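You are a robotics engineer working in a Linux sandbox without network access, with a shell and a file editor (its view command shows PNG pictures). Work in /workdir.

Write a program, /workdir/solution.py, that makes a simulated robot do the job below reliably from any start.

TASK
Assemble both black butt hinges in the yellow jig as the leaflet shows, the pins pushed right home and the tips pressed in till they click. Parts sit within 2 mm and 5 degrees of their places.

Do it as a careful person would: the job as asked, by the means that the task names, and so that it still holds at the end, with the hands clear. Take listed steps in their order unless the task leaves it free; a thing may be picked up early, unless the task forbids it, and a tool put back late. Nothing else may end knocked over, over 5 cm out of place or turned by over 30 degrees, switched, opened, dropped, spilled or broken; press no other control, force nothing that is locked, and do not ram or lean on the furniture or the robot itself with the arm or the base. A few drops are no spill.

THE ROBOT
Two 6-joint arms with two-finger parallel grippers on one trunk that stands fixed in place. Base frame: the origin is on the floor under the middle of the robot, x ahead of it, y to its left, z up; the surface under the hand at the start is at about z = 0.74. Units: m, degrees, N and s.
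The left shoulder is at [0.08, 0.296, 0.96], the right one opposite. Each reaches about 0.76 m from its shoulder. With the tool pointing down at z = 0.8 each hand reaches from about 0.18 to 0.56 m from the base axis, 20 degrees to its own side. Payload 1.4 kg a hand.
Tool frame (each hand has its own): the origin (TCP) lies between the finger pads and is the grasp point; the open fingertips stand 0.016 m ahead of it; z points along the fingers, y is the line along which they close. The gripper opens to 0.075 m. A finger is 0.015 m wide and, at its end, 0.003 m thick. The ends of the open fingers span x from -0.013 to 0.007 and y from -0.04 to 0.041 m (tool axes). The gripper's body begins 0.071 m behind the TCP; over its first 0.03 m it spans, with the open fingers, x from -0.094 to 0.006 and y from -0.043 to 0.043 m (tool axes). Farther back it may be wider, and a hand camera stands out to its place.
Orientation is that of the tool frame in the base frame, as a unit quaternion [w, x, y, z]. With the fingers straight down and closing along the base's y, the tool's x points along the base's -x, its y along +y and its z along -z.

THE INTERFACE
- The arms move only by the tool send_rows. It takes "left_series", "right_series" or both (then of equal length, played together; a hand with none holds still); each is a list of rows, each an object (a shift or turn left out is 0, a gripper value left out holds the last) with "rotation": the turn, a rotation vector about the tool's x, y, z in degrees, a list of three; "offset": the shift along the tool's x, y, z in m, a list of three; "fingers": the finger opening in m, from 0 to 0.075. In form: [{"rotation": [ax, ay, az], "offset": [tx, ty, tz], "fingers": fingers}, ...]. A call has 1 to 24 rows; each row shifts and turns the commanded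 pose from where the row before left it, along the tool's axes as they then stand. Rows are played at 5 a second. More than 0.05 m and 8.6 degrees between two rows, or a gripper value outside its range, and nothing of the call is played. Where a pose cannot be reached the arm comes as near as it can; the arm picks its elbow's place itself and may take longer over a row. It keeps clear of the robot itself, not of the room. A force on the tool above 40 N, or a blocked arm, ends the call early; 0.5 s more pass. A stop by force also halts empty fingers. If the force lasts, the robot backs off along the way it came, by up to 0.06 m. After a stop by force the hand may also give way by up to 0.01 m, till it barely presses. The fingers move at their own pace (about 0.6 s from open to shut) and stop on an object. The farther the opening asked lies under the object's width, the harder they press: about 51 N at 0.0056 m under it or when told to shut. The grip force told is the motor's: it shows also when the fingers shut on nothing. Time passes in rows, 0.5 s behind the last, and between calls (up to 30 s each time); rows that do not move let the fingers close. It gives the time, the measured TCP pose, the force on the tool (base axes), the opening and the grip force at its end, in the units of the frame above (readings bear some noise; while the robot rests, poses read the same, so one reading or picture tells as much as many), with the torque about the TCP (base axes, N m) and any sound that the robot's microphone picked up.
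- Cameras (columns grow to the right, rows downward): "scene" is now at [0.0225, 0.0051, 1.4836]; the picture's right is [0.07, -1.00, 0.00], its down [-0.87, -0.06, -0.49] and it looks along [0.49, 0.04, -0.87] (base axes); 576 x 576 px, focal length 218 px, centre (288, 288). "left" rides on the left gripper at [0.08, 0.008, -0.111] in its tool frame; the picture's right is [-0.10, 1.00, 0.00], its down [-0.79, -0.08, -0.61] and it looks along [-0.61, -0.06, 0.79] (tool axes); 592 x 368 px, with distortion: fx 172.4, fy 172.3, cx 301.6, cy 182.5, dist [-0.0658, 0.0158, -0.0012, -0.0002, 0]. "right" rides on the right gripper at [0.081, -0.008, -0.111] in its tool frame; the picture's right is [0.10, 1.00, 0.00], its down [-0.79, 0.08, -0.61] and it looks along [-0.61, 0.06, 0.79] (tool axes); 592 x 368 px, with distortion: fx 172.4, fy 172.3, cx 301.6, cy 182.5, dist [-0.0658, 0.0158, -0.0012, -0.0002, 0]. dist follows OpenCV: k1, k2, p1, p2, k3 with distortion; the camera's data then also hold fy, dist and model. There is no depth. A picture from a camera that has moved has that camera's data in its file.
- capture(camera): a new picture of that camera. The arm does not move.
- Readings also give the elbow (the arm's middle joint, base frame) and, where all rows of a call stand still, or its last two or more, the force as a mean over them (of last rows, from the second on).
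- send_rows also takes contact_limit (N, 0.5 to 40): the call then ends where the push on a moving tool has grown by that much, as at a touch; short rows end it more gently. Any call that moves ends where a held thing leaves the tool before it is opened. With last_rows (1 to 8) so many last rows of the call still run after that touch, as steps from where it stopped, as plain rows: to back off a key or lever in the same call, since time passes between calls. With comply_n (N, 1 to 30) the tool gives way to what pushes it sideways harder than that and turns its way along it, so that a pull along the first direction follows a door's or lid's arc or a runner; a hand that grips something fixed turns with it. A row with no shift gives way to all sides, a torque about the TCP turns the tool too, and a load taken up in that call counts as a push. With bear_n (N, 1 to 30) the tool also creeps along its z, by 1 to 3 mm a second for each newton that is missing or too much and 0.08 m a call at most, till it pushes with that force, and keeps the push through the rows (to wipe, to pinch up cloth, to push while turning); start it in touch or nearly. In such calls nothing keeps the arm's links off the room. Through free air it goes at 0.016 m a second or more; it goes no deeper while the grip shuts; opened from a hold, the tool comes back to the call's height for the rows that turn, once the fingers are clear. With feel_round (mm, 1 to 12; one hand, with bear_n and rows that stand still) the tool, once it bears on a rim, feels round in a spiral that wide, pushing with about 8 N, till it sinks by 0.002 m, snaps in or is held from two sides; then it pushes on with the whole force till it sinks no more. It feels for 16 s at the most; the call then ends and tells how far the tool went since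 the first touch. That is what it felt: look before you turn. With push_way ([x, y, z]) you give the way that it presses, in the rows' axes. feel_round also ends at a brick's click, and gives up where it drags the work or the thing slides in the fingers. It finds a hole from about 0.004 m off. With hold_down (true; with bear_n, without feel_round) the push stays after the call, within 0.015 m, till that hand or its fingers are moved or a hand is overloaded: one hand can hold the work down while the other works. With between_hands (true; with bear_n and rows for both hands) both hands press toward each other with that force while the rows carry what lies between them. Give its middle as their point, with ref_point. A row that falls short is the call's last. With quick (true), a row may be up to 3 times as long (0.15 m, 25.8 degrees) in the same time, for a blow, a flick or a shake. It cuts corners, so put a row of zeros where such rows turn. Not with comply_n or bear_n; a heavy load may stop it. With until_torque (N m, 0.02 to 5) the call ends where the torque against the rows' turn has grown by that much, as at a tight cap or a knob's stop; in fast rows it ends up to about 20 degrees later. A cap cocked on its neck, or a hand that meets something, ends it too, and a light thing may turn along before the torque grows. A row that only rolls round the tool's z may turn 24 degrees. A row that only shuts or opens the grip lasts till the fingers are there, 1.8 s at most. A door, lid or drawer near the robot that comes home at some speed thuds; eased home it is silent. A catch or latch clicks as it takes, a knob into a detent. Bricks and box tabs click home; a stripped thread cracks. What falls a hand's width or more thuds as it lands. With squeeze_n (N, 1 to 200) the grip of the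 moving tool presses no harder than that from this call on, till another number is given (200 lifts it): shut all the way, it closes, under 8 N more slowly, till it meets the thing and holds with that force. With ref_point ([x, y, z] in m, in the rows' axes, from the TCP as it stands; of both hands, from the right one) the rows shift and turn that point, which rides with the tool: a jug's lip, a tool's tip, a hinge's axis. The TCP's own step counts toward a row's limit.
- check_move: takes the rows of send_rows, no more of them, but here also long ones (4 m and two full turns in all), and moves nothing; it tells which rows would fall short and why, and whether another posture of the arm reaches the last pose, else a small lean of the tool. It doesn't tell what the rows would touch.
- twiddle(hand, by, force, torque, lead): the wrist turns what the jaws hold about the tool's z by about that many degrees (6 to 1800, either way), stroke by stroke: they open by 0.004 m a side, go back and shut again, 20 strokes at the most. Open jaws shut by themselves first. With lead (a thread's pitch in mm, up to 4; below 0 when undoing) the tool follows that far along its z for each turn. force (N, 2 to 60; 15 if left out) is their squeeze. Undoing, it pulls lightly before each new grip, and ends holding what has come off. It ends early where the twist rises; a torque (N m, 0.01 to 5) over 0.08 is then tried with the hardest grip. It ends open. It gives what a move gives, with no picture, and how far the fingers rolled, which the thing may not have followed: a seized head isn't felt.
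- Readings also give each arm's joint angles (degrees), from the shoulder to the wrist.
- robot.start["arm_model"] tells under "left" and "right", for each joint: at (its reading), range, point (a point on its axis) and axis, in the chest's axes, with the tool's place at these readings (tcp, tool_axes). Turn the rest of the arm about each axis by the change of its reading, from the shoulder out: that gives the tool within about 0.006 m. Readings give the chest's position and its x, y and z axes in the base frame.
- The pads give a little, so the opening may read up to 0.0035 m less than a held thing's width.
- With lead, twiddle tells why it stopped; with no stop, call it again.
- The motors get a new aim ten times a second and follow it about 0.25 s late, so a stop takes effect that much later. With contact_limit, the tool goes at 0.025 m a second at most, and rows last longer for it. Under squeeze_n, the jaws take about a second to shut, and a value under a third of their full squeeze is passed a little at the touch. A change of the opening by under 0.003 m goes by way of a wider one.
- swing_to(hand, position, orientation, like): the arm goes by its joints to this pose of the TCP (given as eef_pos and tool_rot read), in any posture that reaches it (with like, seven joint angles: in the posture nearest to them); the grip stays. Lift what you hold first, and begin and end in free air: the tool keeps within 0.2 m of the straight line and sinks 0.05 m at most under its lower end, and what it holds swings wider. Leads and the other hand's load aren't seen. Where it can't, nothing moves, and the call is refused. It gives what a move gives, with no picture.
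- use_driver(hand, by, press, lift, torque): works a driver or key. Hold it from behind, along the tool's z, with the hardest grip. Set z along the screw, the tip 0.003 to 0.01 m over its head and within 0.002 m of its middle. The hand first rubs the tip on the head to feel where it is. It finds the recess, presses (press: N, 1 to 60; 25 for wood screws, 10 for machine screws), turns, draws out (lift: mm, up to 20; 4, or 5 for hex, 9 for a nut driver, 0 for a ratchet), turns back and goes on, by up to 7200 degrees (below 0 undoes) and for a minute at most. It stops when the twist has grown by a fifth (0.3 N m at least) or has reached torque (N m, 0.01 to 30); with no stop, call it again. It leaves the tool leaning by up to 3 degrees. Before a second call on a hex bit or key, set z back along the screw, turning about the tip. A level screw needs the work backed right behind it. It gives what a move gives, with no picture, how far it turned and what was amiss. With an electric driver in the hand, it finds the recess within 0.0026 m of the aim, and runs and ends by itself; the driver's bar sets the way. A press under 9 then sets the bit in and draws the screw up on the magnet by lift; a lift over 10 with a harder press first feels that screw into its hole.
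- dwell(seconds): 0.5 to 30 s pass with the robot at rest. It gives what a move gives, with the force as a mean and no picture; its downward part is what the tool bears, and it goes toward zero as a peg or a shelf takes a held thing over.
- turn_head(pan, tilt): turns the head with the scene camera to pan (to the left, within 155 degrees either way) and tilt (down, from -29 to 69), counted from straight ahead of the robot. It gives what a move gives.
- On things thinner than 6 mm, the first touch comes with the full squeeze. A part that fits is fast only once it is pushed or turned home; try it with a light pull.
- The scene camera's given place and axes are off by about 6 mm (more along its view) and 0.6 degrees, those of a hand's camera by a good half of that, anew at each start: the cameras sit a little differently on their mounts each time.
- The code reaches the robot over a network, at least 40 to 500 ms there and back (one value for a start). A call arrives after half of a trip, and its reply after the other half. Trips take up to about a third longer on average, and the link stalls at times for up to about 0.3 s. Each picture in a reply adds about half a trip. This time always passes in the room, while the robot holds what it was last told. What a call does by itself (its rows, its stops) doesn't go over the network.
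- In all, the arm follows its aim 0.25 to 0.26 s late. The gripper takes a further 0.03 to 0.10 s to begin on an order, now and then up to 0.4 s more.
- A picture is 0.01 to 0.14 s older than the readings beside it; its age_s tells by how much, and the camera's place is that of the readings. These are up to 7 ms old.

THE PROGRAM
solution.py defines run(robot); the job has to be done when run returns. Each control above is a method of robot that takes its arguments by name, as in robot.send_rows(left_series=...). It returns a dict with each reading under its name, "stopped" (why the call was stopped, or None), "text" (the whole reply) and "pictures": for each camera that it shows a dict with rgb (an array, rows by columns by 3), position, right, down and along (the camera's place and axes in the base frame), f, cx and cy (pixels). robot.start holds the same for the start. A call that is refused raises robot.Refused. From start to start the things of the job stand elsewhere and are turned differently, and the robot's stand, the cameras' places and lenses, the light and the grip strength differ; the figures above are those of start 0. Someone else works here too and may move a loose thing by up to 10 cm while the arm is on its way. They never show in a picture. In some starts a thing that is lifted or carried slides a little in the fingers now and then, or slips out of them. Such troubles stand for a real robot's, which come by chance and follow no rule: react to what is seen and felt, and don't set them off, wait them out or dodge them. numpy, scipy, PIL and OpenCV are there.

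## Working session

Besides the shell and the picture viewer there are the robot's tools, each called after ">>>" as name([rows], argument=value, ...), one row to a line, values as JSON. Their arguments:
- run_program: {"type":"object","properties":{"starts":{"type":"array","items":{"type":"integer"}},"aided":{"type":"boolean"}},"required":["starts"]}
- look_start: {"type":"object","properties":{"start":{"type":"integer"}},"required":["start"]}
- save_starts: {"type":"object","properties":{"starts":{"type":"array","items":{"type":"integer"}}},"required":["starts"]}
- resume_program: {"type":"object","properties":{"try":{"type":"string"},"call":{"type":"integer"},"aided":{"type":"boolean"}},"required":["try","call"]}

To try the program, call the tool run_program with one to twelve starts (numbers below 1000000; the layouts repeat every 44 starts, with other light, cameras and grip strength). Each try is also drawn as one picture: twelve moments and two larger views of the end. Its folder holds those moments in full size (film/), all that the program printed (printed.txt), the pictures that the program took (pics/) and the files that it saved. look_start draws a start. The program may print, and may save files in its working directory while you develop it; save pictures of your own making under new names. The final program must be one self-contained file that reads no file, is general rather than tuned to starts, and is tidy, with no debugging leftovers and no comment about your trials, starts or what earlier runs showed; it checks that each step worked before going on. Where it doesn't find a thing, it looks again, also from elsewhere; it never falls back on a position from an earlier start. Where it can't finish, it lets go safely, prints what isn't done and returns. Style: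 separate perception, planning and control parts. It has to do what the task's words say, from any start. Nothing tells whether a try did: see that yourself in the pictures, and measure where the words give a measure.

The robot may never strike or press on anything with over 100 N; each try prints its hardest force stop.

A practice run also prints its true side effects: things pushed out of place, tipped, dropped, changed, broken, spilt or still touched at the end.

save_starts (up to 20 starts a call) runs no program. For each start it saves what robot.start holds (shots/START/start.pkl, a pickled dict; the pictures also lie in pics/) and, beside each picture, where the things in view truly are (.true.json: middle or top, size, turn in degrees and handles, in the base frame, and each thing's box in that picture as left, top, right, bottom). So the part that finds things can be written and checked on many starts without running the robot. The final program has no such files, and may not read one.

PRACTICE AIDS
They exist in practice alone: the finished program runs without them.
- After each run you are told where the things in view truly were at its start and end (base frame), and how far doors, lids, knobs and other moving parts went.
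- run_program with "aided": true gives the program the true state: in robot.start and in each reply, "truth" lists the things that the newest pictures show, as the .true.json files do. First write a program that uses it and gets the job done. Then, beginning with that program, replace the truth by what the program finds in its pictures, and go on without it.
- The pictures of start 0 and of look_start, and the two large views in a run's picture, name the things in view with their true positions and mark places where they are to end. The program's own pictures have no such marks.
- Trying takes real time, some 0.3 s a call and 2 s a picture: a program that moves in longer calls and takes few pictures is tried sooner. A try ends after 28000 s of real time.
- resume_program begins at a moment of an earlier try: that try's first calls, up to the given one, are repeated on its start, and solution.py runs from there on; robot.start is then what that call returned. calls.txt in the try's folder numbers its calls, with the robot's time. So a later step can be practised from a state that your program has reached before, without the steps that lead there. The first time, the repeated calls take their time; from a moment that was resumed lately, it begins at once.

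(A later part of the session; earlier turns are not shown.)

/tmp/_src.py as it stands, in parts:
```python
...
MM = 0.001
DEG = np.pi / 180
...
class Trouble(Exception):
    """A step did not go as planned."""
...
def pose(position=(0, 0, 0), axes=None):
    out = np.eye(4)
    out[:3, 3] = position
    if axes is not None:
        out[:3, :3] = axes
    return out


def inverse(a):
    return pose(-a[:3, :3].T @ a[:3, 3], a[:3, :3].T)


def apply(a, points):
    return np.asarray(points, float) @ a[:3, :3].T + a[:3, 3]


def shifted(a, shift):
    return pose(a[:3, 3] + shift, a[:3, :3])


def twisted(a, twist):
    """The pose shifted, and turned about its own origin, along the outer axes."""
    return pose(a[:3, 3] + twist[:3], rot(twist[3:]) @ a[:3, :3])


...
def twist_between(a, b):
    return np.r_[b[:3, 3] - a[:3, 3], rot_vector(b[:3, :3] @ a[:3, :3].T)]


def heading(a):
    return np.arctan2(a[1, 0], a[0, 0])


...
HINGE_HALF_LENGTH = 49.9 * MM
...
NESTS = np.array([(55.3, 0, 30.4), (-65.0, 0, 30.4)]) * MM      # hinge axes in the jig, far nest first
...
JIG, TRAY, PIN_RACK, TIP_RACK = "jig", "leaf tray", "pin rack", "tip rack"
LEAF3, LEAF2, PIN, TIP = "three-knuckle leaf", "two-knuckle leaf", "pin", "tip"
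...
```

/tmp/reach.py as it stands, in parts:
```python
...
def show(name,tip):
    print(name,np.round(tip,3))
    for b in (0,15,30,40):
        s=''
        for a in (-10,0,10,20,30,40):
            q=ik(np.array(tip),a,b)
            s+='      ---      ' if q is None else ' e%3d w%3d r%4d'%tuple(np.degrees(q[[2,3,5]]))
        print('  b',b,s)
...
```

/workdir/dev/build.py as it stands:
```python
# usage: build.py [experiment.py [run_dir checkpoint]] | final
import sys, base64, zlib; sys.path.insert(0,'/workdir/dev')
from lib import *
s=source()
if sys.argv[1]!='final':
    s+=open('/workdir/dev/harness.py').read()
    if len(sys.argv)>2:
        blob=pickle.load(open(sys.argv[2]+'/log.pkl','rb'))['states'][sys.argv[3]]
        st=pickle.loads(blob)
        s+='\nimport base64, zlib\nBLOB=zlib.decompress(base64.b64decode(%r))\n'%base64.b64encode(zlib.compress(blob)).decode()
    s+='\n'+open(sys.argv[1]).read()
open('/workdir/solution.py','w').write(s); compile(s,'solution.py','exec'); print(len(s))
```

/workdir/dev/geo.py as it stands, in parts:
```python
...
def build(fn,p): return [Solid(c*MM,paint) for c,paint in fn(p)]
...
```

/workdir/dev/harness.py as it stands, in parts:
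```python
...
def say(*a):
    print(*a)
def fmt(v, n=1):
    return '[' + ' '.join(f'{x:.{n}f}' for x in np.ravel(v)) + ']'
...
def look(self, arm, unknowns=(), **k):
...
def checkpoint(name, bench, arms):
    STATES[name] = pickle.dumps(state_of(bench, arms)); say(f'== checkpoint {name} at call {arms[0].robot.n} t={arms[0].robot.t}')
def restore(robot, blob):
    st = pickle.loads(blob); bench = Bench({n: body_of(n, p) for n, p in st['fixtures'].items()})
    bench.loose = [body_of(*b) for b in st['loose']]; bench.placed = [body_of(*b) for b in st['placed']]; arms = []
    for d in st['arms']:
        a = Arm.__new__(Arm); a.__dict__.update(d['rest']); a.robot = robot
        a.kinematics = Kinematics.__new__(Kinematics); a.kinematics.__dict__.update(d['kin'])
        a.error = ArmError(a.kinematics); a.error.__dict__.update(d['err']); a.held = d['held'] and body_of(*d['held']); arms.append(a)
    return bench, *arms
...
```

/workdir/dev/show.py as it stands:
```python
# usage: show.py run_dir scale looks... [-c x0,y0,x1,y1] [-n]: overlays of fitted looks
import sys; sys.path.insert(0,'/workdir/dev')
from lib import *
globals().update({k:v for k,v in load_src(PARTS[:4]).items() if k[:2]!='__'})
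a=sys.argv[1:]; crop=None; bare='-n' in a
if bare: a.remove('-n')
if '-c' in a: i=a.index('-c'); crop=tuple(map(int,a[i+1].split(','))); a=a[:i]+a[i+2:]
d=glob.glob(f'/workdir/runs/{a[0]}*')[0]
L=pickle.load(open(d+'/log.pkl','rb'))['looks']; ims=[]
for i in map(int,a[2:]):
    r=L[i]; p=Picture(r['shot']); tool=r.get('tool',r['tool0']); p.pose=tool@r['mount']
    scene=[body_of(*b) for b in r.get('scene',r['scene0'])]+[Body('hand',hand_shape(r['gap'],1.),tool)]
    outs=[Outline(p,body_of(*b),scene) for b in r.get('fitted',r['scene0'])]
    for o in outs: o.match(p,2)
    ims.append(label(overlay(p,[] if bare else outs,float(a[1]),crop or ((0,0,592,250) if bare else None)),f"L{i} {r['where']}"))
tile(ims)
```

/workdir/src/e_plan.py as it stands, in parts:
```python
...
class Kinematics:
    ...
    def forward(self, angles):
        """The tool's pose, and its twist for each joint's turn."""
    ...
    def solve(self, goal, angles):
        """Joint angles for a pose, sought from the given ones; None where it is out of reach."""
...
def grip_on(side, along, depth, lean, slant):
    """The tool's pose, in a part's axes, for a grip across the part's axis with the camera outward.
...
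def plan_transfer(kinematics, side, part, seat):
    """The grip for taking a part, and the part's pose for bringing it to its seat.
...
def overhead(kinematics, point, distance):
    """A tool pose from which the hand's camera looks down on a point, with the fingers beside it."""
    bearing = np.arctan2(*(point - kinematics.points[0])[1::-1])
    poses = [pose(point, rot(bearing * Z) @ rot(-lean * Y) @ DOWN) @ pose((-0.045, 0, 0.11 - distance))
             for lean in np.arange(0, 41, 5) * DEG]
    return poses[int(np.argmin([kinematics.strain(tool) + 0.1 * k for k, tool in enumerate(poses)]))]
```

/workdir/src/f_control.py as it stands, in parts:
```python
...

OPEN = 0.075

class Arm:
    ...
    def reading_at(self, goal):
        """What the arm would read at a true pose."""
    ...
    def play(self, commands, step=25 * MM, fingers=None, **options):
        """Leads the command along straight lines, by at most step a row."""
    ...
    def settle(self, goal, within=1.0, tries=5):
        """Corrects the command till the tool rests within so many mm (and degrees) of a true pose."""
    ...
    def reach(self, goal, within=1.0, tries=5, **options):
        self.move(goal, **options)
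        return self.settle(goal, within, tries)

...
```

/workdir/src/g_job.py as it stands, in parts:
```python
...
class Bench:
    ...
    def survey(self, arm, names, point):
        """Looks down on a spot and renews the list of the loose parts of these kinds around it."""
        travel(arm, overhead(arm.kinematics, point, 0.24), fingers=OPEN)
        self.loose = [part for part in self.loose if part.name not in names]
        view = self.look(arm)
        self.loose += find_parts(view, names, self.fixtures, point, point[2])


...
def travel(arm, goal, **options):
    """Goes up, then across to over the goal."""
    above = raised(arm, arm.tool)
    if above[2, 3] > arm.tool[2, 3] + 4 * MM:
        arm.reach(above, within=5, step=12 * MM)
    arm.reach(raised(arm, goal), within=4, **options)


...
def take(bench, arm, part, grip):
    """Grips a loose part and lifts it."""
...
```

View /tmp/b.png

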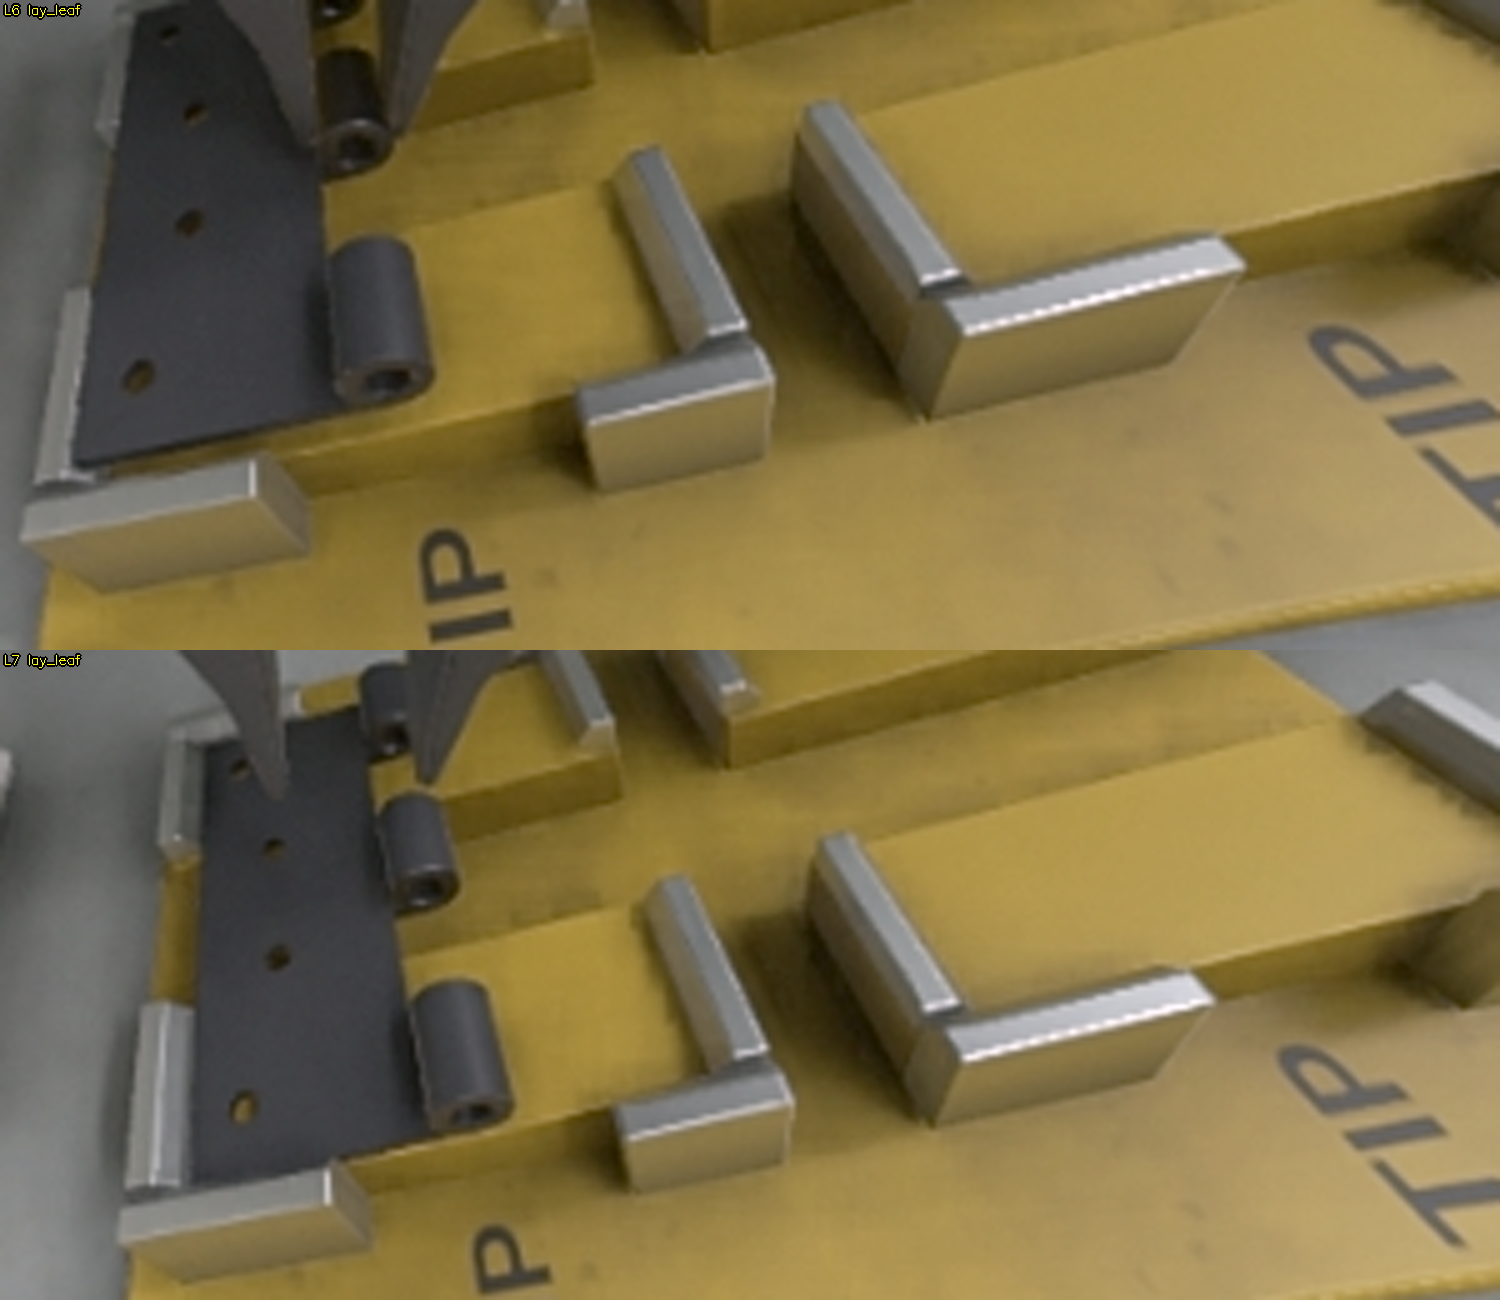

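```bash
cd /workdir
cat > dev/x2.py <<'E'
@guarded
def run(robot):
    bench, left, right = restore(robot, BLOB)
    say(list(robot.start.keys()))
    arm = right
    jig = bench.fixtures[JIG].pose
    spot = pose(apply(jig, (-0.03, -0.15, 0.0)))
    goal = spot @ grip_on(-1, 0, 0, 10 * DEG, 30 * DEG)
    arm.reach(shifted(goal, 0.06 * Z), within=4, fingers=0.0)
    bench.look(arm)
    arm.reach(shifted(goal, 0.006 * Z), step=8 * MM)
    bench.look(arm)
    base = arm.command
    for d in [(0, 0, -6), (0, 0, -10), (0, 0, -15), (0, 0, -22), (0, 0, -30), (0, 8, -30), (0, -8, -30), (8, 0, -30), (-8, 0, -30), (0, 0, -30), (0, 0, -15), (0, 0, 0)]:
        arm.play([shifted(base, np.array(d) * MM)], step=3 * MM)
        q = arm.kinematics.solve(arm.reading, arm.angles); qc = arm.kinematics.solve(arm.command, q); J = arm.kinematics.forward(q)[1]
        tau = J.T @ np.r_[arm.force, arm.reply['right_torque']]
        say(d, 'lead', fmt((qc - q) / DEG, 2), 'tau', fmt(tau, 2), 'F', fmt(arm.force), fmt(arm.reply['right_torque'], 2), 'at', fmt(twist_between(goal, arm.tool) * U))
        if d in [(0, 0, -15), (0, 0, -30)]: bench.look(arm)
    arm.reach(shifted(goal, 0.08 * Z), within=4, fingers=OPEN)
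E
python3 dev/build.py dev/x2.py runs/010_start0 leaves
```

```text
147331
```

>>> resume_program(try="010_start0", call=62)

```text
start 0: the program ran to its end; ended at 95 s after 23 calls; force stops 0; side effects: none; picture: runs/011_start0/film.png
truly, at the start (base frame, m): three-knuckle leaf middle [0.497, 0.397, 0.764], turned 8.0 degrees; two-knuckle leaf middle [0.414, 0.397, 0.764], turned 179.0 degrees; button-head pin middle [0.431, -0.302, 0.764], turned 10.0 degrees; three-knuckle leaf middle [0.497, 0.263, 0.764], turned 8.0 degrees; two-knuckle leaf middle [0.414, 0.263, 0.764], turned 179.0 degrees; button-head pin middle [0.479, -0.302, 0.764], turned 10.0 degrees; button tip middle [0.315, 0.296, 0.763], turned 90.0 degrees; button tip middle [0.315, 0.24, 0.763], turned 90.0 degrees; leaflet middle [0.72, 0.146, 0.873], turned -89.0 degrees
truly, at the end (base frame, m): three-knuckle leaf middle [0.497, 0.397, 0.764], turned 8.0 degrees; two-knuckle leaf middle [0.414, 0.397, 0.764], turned 179.0 degrees; button-head pin middle [0.431, -0.302, 0.764], turned 10.0 degrees; three-knuckle leaf middle [0.524, 0.03, 0.77], turned 7.0 degrees; two-knuckle leaf middle [0.49, 0.03, 0.771], turned 180.0 degrees; button-head pin middle [0.479, -0.302, 0.764], turned 10.0 degrees; button tip middle [0.315, 0.24, 0.763], turned 90.0 degrees; leaflet middle [0.72, 0.146, 0.873], turned -89.0 degrees
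_torque', 'right_finger_gap', 'right_finger_force', 'right_joint angles', 'right_elbow', 'chest position', 'chest axes', 'head pan, tilt', 'taken', 'pictures', 'arm_model']
L0 c2 run r surprise[-3.9 -16.1 -1.9 0.0 -0.1 0.9] sup 0.75/180 0.1s
L1 c6 run r surprise[-0.3 0.4 0.4 -0.3 -0.2 -0.2] sup 0.70/154 0.1s
(0, 0, -6) lead [-0.01 0.28 -0.07 -0.18 -0.04 0.10] tau [-0.18 0.19 0.62 0.37 0.04 0.06] F [-1.3 -1.2 0.4] [0.03 0.02 0.01] at [-1.4 0.3 0.0 -0.5 0.0 -0.3]
(0, 0, -10) lead [0.03 0.94 0.03 -0.95 -0.02 0.14] tau [-0.03 -0.89 0.32 0.40 -0.09 0.09] F [-2.6 -1.4 3.9] [0.01 -0.01 -0.01] at [-1.3 0.1 -0.1 -0.5 0.0 -0.3]
(0, 0, -15) lead [0.24 1.68 0.13 -1.82 0.03 0.09] tau [-0.56 -2.05 0.10 0.55 0.09 0.11] F [-3.5 -3.3 8.0] [-0.09 0.03 -0.02] at [-0.7 -1.1 -0.8 -0.5 0.1 -0.5]
L2 c10 run r surprise[-0.4 1.4 0.9 0.1 0.1 0.2] sup 0.72/143 0.1s
(0, 0, -22) lead [0.18 2.89 0.20 -3.00 0.25 -0.12] tau [-0.23 -3.51 -0.51 0.47 -0.21 0.07] F [-4.6 -3.2 12.4] [-0.05 0.06 0.07] at [-1.5 1.3 -0.1 -0.2 0.2 -0.4]
(0, 0, -30) lead [0.35 4.16 0.29 -4.39 0.73 -0.28] tau [-0.52 -5.15 -0.73 0.69 -0.29 0.19] F [-6.7 -4.9 18.2] [-0.05 0.08 0.00] at [-1.6 1.3 -1.0 0.2 0.5 -0.5]
L3 c13 run r surprise[0.0 -0.8 0.7 0.1 -0.1 -0.3] sup 0.69/141 0.1s
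(0, 8, -30) lead [1.05 4.48 -0.09 -4.69 0.13 -0.83] tau [-0.97 -5.99 -0.36 1.13 -0.12 0.21] F [-8.9 -7.4 22.0] [-0.08 0.06 0.03] at [-1.2 1.6 -0.4 -0.3 0.8 -2.1]
(0, -8, -30) lead [-0.15 3.84 0.78 -4.04 1.22 -1.16] tau [-0.05 -4.73 -1.12 0.38 -0.48 0.19] F [-5.2 -2.7 16.1] [-0.06 0.15 -0.02] at [-0.6 -1.4 -0.1 1.1 0.6 -0.8]
(8, 0, -30) lead [0.40 4.47 -0.21 -5.32 1.53 -0.81] tau [-0.63 -4.97 0.09 1.30 -0.31 0.29] F [-8.6 -6.2 19.0] [-0.06 0.11 0.02] at [-0.7 -0.0 -0.9 0.7 2.1 -0.9]
(-8, 0, -30) lead [0.78 3.74 0.78 -3.24 0.81 -0.39] tau [-0.84 -5.67 -1.35 0.33 -0.17 0.09] F [-5.5 -5.3 19.2] [-0.08 0.12 0.04] at [-2.1 1.0 -0.7 0.8 -0.5 -1.2]
(0, 0, -30) lead [0.41 4.21 0.20 -4.20 0.80 -0.79] tau [-0.30 -5.08 -0.49 0.83 -0.35 0.20] F [-7.5 -4.7 18.4] [-0.09 0.07 0.01] at [-1.6 0.6 -0.7 0.5 0.7 -1.2]
L4 c19 run r surprise[0.1 -0.4 0.7 0.1 -0.1 -0.2] sup 0.72/136 0.1s
(0, 0, -15) lead [0.39 1.66 0.05 -1.49 0.72 -0.62] tau [-0.12 -2.33 -0.37 0.27 -0.16 0.08] F [-3.1 -1.9 8.1] [-0.02 0.00 -0.01] at [-1.1 0.1 0.6 0.5 0.5 -1.1]
L5 c21 run r surprise[-0.3 0.1 -0.6 -0.1 0.1 0.0] sup 0.69/141 0.1s
(0, 0, 0) lead [0.10 -0.53 -0.18 0.30 0.26 -0.18] tau [-0.50 0.17 0.11 0.05 0.21 0.01] F [0.5 -1.1 -0.4] [0.00 0.03 -0.02] at [-3.5 -0.2 1.7 -0.3 0.7 -0.6]
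```

```bash
cd /workdir
cat >> src/f_control.py <<'E'

    def press(self, goal, force, **options):
        """Commands the true pose with the lead at which the joints exert a force at the fingertips."""
        angles = self.kinematics.solve(self.reading_at(goal), self.angles)
        if angles is None:
            raise Trouble(f"a pose is out of the {self.name} arm's reach")
        tool, jacobian = self.kinematics.forward(angles)
        torques = jacobian.T @ np.r_[force, np.cross(12 * MM * tool[:3, 2], force)]
        self.play([self.kinematics.forward(angles + torques / JOINT_STIFFNESS)[0]], **options)
E
sed -i 's/^OPEN = 0.075/OPEN = 0.075\nJOINT_STIFFNESS = np.array([80, 80, 80, 10, 10, 10])      # N m per radian/' src/f_control.py
cat > dev/x3.py <<'E'
def status(arm, tag, goal):
    say(tag, 'miss', fmt(twist_between(goal, arm.tool) * U), 'F', fmt(arm.force), 'lead', fmt(twist_between(arm.reading, arm.command) * U, 0), 'gap', arm.gap, [l for l in arm.reply['text'].split('\n') if ':' not in l or 'sound' in l or 'hear' in l])
@guarded
def run(robot):
    bench, left, arm = restore(robot, BLOB)
    jig = bench.fixtures[JIG].pose
    for b in bench.placed: b.pose = jig @ pose(NESTS[0])
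    travel(left, overhead(left.kinematics, bench.fixtures[TIP_RACK].pose[:3, 3], 0.24))
    bench.survey(arm, (PIN,), bench.fixtures[PIN_RACK].pose[:3, 3] + 24 * MM * Z)
    for b in bench.loose: say(b.name, fmt((inverse(bench.fixtures[PIN_RACK].pose) @ b.pose)[:3, 3] * 1000), round(heading(b.pose) / DEG, 1))
    seat = jig @ pose(NESTS[0] - HINGE_HALF_LENGTH * Y)
    part = min((p for p in bench.loose if p.name == PIN), key=lambda part: np.linalg.norm(part.pose[:3, 3] - seat[:3, 3]))
    grip, arrival = plan_transfer(arm.kinematics, arm.side, part, seat)
    take(bench, arm, part, grip)
    say('gap', arm.gap, 'tool z', fmt(arm.tool[:3, 2], 2))
    at = lambda d, up=0: shifted(arrival @ pose(-d * MM * Y), up * MM * Z) @ inverse(arm.hold)
    travel(arm, at(102)); bench.look(arm)
    arm.reach(at(100), step=8 * MM); bench.look(arm)
    arm.reach(at(95), within=0.7, step=4 * MM); bench.look(arm)
    arm.settle(at(95), within=0.7)
    checkpoint('mouth', bench, (left, arm))
    for d in (88, 80, 70, 60, 50, 40, 30, 20):
        arm.play([twisted(arm.command, twist_between(arm.tool, at(d)))], step=3 * MM); status(arm, d, at(d))
        if d in (80, 50, 20): bench.look(arm)
    checkpoint('in', bench, (left, arm))
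E
python3 dev/build.py dev/x3.py runs/010_start0 leaves
```

```text
148473
```

>>> resume_program(try="010_start0", call=62)

```text
start 0: the program ran to its end; ended at 114 s after 40 calls; force stops 0; side effects: butt pin is still touched; picture: runs/012_start0/film.png
truly, at the start (base frame, m): three-knuckle leaf middle [0.497, 0.397, 0.764], turned 8.0 degrees; two-knuckle leaf middle [0.414, 0.397, 0.764], turned 179.0 degrees; button-head pin middle [0.431, -0.302, 0.764], turned 10.0 degrees; three-knuckle leaf middle [0.497, 0.263, 0.764], turned 8.0 degrees; two-knuckle leaf middle [0.414, 0.263, 0.764], turned 179.0 degrees; button-head pin middle [0.479, -0.302, 0.764], turned 10.0 degrees; button tip middle [0.315, 0.296, 0.763], turned 90.0 degrees; button tip middle [0.315, 0.24, 0.763], turned 90.0 degrees; leaflet middle [0.72, 0.146, 0.873], turned -89.0 degrees
truly, at the end (base frame, m): three-knuckle leaf middle [0.497, 0.397, 0.764], turned 8.0 degrees; two-knuckle leaf middle [0.414, 0.397, 0.764], turned 179.0 degrees; three-knuckle leaf middle [0.525, 0.03, 0.77], turned -91.0 degrees; two-knuckle leaf middle [0.491, 0.03, 0.771], turned -177.0 degrees; button-head pin middle [0.505, -0.002, 0.77], turned 6.0 degrees; button tip middle [0.315, 0.24, 0.763], turned 90.0 degrees; leaflet middle [0.72, 0.146, 0.873], turned -89.0 degrees
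L0 c5 survey r surprise[-0.8 -11.9 0.5 0.0 0.8 1.4] sup 0.91/93 0.1s
three-knuckle leaf [13.1 691.6 24.5] 1.7
two-knuckle leaf [-34.9 690.8 24.5] 1.5
pin [24.0 -39.6 24.3] 0.2
pin [-23.8 -39.7 24.3] 0.3
L1 c7 take r surprise[0.3 -1.6 -0.0 0.6 0.3 0.2] sup 0.91/97 0.92/27 moved[0.1 -1.1 -0.0 -0.0 -0.0 0.3] 0.1s
L2 c10 take r surprise[-0.4 1.1 0.0 0.2 0.6 0.7] sup 0.94/82 0.89/16 moved[-0.0 -0.2 -0.0 -0.0 -0.0 0.1] 0.1s
L3 c15 take r surprise[-0.2 -0.9 -0.2 -0.1 -0.1 -0.1] sup 0.86/96 0.98/9 slid[-0.0 0.2 -0.0 -0.2 -0.0 0.1] 0.1s
gap 0.0113 tool z [-0.01 0.42 -0.91]
L4 c18 run r surprise[-5.3 -1.1 -1.5 -0.1 0.2 0.0] sup 0.65/177 0.70/7 slid[-0.1 -0.0 0.6 0.8 0.0 0.1] injig[-2.3 -154.2 31.6 0.8 -4.4 0.1] 0.2s
L5 c20 run r surprise[0.4 -1.8 0.4 0.1 -0.0 -0.1] sup 0.61/143 0.95/10 slid[0.1 -0.2 0.1 0.3 -0.0 -0.0] injig[-0.5 -151.0 0.8 0.7 -3.7 -0.3] 0.2s
L6 c24 run r surprise[-0.4 0.9 0.1 -0.1 -0.2 0.0] sup 0.65/156 0.87/10 slid[0.1 -0.0 -0.1 -0.2 -0.0 -0.0] injig[0.4 -143.8 -0.2 -0.4 -4.1 0.0] 0.1s
== checkpoint mouth at call 29 t=101.0
88 miss [1.0 -2.1 1.3 0.4 -0.1 0.2] F [-0.9 -0.5 0.0] lead [1 3 2 1 -0 -0] gap 0.0113 []
80 miss [-0.9 -1.1 0.7 0.2 -0.1 0.1] F [-0.3 -0.1 -0.5] lead [2 4 1 0 -0 -0] gap 0.0113 []
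L7 c32 run r surprise[-0.2 -1.4 -0.1 -0.0 -0.1 -0.2] sup 0.66/177 0.75/9 slid[-0.1 -0.1 0.2 0.5 -0.0 0.1] injig[-1.1 -132.5 0.9 0.7 -4.2 -0.1] 0.2s
70 miss [0.4 3.7 1.6 0.1 -0.1 0.0] F [-1.6 0.2 0.6] lead [2 1 -0 0 -0 -0] gap 0.0113 []
60 miss [0.5 -0.4 1.3 0.1 0.1 0.2] F [-1.8 -1.3 -0.3] lead [1 1 -2 0 -0 -0] gap 0.0113 []
50 miss [0.2 1.1 0.8 0.3 0.3 -0.1] F [-5.1 -2.3 0.9] lead [1 0 -2 -0 -1 -0] gap 0.0113 []
L8 c36 run r surprise[-0.2 -1.4 0.7 0.0 -0.1 -0.2] sup 0.67/255 0.81/11 slid[-0.1 -0.5 0.1 1.1 -0.0 0.2] injig[-0.1 -100.7 1.6 1.4 -3.8 -0.2] 0.2s
40 miss [-0.1 -6.8 2.7 -0.2 0.6 -0.3] F [-2.2 -2.4 1.6] lead [1 7 -5 -0 -1 0] gap 0.0113 []
30 miss [0.1 3.5 0.4 -0.6 -0.6 -0.1] F [-1.3 -1.1 1.3] lead [1 4 -5 1 -1 0] gap 0.0113 []
20 miss [0.4 -0.1 0.4 -0.1 -0.2 -0.0] F [-1.1 -0.8 1.3] lead [1 4 -6 1 -0 0] gap 0.0113 []
L9 c40 run r surprise[-0.3 -1.2 -0.5 -0.1 -0.0 -0.3] sup 0.64/343 0.58/7 slid[-0.1 -0.2 0.1 0.4 -0.0 0.1] injig[0.1 -71.4 -0.0 0.2 -4.2 -0.2] 0.2s
== checkpoint in at call 40 t=113.4
```

```bash
cd /workdir; ls; ls src dev runs; wc -l src/*
```

```text
dev
pics
runs
shots
solution.py
src
start0
dev:
allfit.pkl
build.py
fing.pkl
fingfit.py
fingfit2.py
geo.py
grid.py
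harness.py
kin.py
lib.py
logm.py
mont.py
old
show.py
x1.py
x2.py
x3.py

runs:
002_start1
005_start0
006_start0
007_start34
008_start0
009_start13
010_start0
011_start0
012_start0

src:
a_base.py
b_shapes.py
c_vision.py
d_fit.py
e_plan.py
f_control.py
g_job.py
   82 src/a_base.py
  177 src/b_shapes.py
  165 src/c_vision.py
  278 src/d_fit.py
  173 src/e_plan.py
  105 src/f_control.py
  137 src/g_job.py
 1117 total
```

```bash
cd /workdir; cat src/a_base.py src/b_shapes.py
```

```text
"""Assembles two butt hinges in their jig: for each nest two leaves, then the pin, then the tip.

The parts of this file, in order:
  geometry    rigid motions, and the shapes of the jig, the holders, the parts and the hand
  perception  the shapes are searched for in the pictures, and their edges fitted to them
  planning    the arm's kinematics and errors, and the choice of grips and viewpoints
  control     the moves of one arm
  the job     the steps of the leaflet, each with its check
"""
import itertools

import cv2
import numpy as np
from scipy.spatial import ConvexHull
from scipy.spatial.transform import Rotation

MM = 0.001
DEG = np.pi / 180
X, Y, Z = np.eye(3)


class Trouble(Exception):
    """A step did not go as planned."""


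# ======================================================================================
# Geometry: rigid motions (4 x 4 matrices; a twist is a shift followed by a rotation vector)
# ======================================================================================

def unit(v):
    v = np.asarray(v, float)
    return v / np.maximum(np.linalg.norm(v, axis=-1, keepdims=True), 1e-12)


def rot(vector):
    return cv2.Rodrigues(np.asarray(vector, float))[0]


def rot_vector(matrix):
    return Rotation.from_matrix(matrix).as_rotvec()


def pose(position=(0, 0, 0), axes=None):
    out = np.eye(4)
    out[:3, 3] = position
    if axes is not None:
        out[:3, :3] = axes
    return out


def inverse(a):
    return pose(-a[:3, :3].T @ a[:3, 3], a[:3, :3].T)


def apply(a, points):
    return np.asarray(points, float) @ a[:3, :3].T + a[:3, 3]


def shifted(a, shift):
    return pose(a[:3, 3] + shift, a[:3, :3])


def twisted(a, twist):
    """The pose shifted, and turned about its own origin, along the outer axes."""
    return pose(a[:3, 3] + twist[:3], rot(twist[3:]) @ a[:3, :3])


def turned_about(a, point, vector):
    return pose(point, rot(vector)) @ shifted(a, -np.asarray(point))


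def twist_between(a, b):
    return np.r_[b[:3, 3] - a[:3, 3], rot_vector(b[:3, :3] @ a[:3, :3].T)]


def heading(a):
    return np.arctan2(a[1, 0], a[0, 0])


def spread(shifts, turns, axes=np.eye(3)):
    """Root of a twist's covariance, from its deviations in mm and degrees along the given axes."""
    return np.kron(np.eye(2), axes) * np.r_[np.ones(3) * shifts * MM, np.ones(3) * turns * DEG]


# ======================================================================================
# Geometry: the shapes, made of convex pieces (sizes in mm; a hinge's axis runs along y)
# ======================================================================================

TABLE_Z = 0.74
TABLE, YELLOW, STEEL, BLACK, WOOD, BRASS, HIDDEN = range(7)

KNUCKLE_RADIUS = 6.5 * MM
KNUCKLE_PITCH = 20.2 * MM
HINGE_HALF_LENGTH = 49.9 * MM
PLATE_THICKNESS = 3 * MM
HEAD_LENGTH = 16.5 * MM
PIN_LENGTH = 92 * MM
STEM_LENGTH = 6.5 * MM
NESTS = np.array([(55.3, 0, 30.4), (-65.0, 0, 30.4)]) * MM      # hinge axes in the jig, far nest first

# A finger's outline as its camera sees it, in tool axes; y counts outward from the gap.
FINGER_OUTLINE = np.array([(-36.9, 1.25, -20), (-6.3, -0.25, 13.85), (5.15, 0.15, 15.8), (5.9, 2.75, 16),
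                           (6.15, 7.6, -11.7), (6.55, 22.35, -48)]) * MM


class Solid:
    """A convex piece of a body, in one paint."""

    def __init__(self, corners, paint):
        self.corners, self.paint = np.asarray(corners, float) * MM, paint
        hull = ConvexHull(self.corners)
        keys = np.round(hull.equations * [1, 1, 1, 10], 4) + 0.0
        _, first, face = np.unique(keys, axis=0, return_index=True, return_inverse=True)
        face = face.ravel()
        self.planes = hull.equations[first]
        edges = np.array([(*np.delete(hull.simplices[i], k), face[i], face[j])
                          for i, around in enumerate(hull.neighbors) for k, j in enumerate(around)
                          if face[i] < face[j]])
        self.ends, self.faces = edges[:, :2], edges[:, 2:]
        self.centre = (self.corners.min(0) + self.corners.max(0)) / 2
        self.radius = np.linalg.norm(self.corners - self.centre, axis=1).max()

    def hit(self, eyes, rays):
        """Which rays meet the solid, and how far from their eyes."""
        to_centre = self.centre - eyes
        along = np.sum(rays * to_centre, axis=1)
        near = np.flatnonzero((np.sum(to_centre ** 2, axis=1) - along ** 2 < self.radius ** 2)
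                              & (along > -self.radius))
        slope = rays[near] @ self.planes[:, :3].T
        slope[slope == 0] = 1e-12
        reach = -self.heights(eyes[near] if len(eyes) > 1 else eyes) / slope
        enter = np.where(slope < 0, reach, 0).max(axis=1)
        met = enter < np.where(slope > 0, reach, np.inf).min(axis=1)
        return near[met], enter[met]

    def heights(self, points):
        """How far the points lie outside each face."""
        return points @ self.planes[:, :3].T + self.planes[:, 3]


class Body:
    """A rigid thing and where it is thought to be."""

    def __init__(self, name, shape, place):
        self.name, self.shape, self.pose = name, shape, place

    def at(self, place):
        return Body(self.name, self.shape, place)

    def corners(self):
        return apply(self.pose, np.concatenate([solid.corners for solid in self.shape]))

    def centre(self):
        corners = self.corners()
        return (corners.min(0) + corners.max(0)) / 2

    def distances(self, points):
        """About how far the points lie from the body; below zero inside it."""
        own = apply(inverse(self.pose), points)
        return np.min([solid.heights(own).max(axis=1) for solid in self.shape], axis=0)


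def cast(eyes, rays, bodies):
    """Depth and paint of what each ray meets first; the table lies behind all."""
    eyes = np.atleast_2d(eyes)
    depth = np.where(rays[:, 2] < 0, (TABLE_Z - eyes[:, 2]) / np.minimum(rays[:, 2], -1e-9), np.inf)
    paint = np.full(len(rays), TABLE)
    for body in bodies:
        own_eyes, own_rays = apply(inverse(body.pose), eyes), rays @ body.pose[:3, :3]
        for solid in body.shape:
            met, reach = solid.hit(own_eyes, own_rays)
            front = reach < depth[met]
            depth[met[front]], paint[met[front]] = reach[front], solid.paint
    return depth, paint


def box(xs, ys, zs, paint):
    return Solid(list(itertools.product(xs, ys, zs)), paint)


def round_piece(profile, paint):
    """A piece turned about y, from (y, radius) pairs."""
    angles = (np.arange(20) + 0.5) * np.pi / 10
    return Solid([(1.006 * r * np.cos(a), y, 1.006 * r * np.sin(a)) for y, r in profile for a in angles], paint)


def bolt(x, y, radius, zs, sides):
    angles = np.arange(sides) * 2 * np.pi / sides
    return Solid([(x + radius * np.cos(a), y + radius * np.sin(a), z) for z in zs for a in angles], BLACK)


def board(half_x, half_y):
    """The wooden foot of a holder, screwed down at two corners."""
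    return [box((-half_x, half_x), (-half_y, half_y), (0, 7.45), WOOD),
            *(bolt(s * (half_x - 7.5), -s * (half_y - 7.6), 4.4, (7.45, 8.45), 12) for s in (-1, 1))]


def jig_shape():
    def wall(thickness, foot, top):
        return [(0, foot), (0, top - 4), (4, top), (thickness - 0.7, top), (thickness, top - 0.7), (thickness, foot)]

    shape = [box((-119.6, 119.6), (-85.3, 85.3), (0, 7.6), YELLOW)]
    shape += [bolt(x, y, 6, (7.6, 12.7), 6) for x in (-108.2, 108.2) for y in (-75.2, 75.2)]
    for middle, side in itertools.product((60.3, -60.0), (-1, 1)):
        shape.append(box((middle - 48.6, middle + 48.6), (side * 17.2, side * 50.5), (7.6, 23.9), YELLOW))
        for end, length in ((1, 33.2), (-1, 23.1)):
            shape.append(Solid([(middle + end * (42 + out), side * y, z)
                                for out, z in wall(7.1, 23.9, 31.45) for y in (19.2, 49.9)], STEEL))
            shape.append(Solid([(middle + end * x, side * (50.4 + out), z)
                                for out, z in wall(7.6, 7.6, 32.35) for x in (49.2 - length, 49.2)], STEEL))
    return shape


def tray_shape():
    return board(84.7, 134.5) + [box((-71.5, 66), (middle + side * 18.8, middle + side * 44.2), (7.45, 18), WOOD)
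                                 for middle in (-67, 67) for side in (-1, 1)]


def pin_rack_shape():
    return board(44.7, 65.7) + [box((x - 4, x + 4), (y - 4, y + 4), (7.45, 21.3), WOOD)
                                for x in (-24, 24) for y in (-30, 38)]


def tip_rack_shape():
    return board(21.6, 54.7) + [box((-4, 4), (y - 7, y + 7), (7.45, 17), WOOD) for y in (-28, 28)]


def leaf_shape(plate, knuckles):
    return [box(plate, (-49.75, 49.75), (-6.4, -3.55), BLACK),
            *(round_piece([(20.2 * k - 9.6, 6.4), (20.2 * k + 9.6, 6.4)], BLACK) for k in knuckles)]


def button_shape(way, length, radius, taper):
    """A pin or a tip: its origin is at the shoulder, and its shank runs the given way along y."""
    return [round_piece([(0, 6.2), (-way * 13.1, 6.2), (-way * 15.5, 5.1), (-way * 16.6, 2.0)], BRASS),
            round_piece([(0, radius), (way * (length - taper), radius), (way * length, 1.3)], BRASS)]


def hand_shape(gap, margin=0.0):
    """The fingers and the gripper's body, grown by a margin."""
    def section(z, back, inner, outer, side):
        return [(x, side * (gap / 2 / MM + y), z) for x in (back - 1.4 * margin, 6.1 + margin)
                for y in (inner - margin, outer + margin)]

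    levels = [(16 + margin, -4.4, 0, 2.8), (-11.7, -29.4, 0.9, 7.6), (-66, -78, 2.5, 30)]
    fingers = [Solid(section(*low, side) + section(*high, side), HIDDEN)
               for side in (-1, 1) for low, high in zip(levels, levels[1:])]
    return fingers + [box((-100, 12), (-60, 60), (-200, -56), HIDDEN)]


JIG, TRAY, PIN_RACK, TIP_RACK = "jig", "leaf tray", "pin rack", "tip rack"
LEAF3, LEAF2, PIN, TIP = "three-knuckle leaf", "two-knuckle leaf", "pin", "tip"
SHAPES = {JIG: jig_shape(), TRAY: tray_shape(), PIN_RACK: pin_rack_shape(), TIP_RACK: tip_rack_shape(),
          LEAF3: leaf_shape((7.3, 45.75), (-2, 0, 2)), LEAF2: leaf_shape((-35.95, -7.3), (-1, 1)),
          PIN: button_shape(1, 91.5, 2.6, 5), TIP: button_shape(-1, 6, 2.7, 2.3)}


def body_of(name, place):
    return Body(name, SHAPES[name], place)
```

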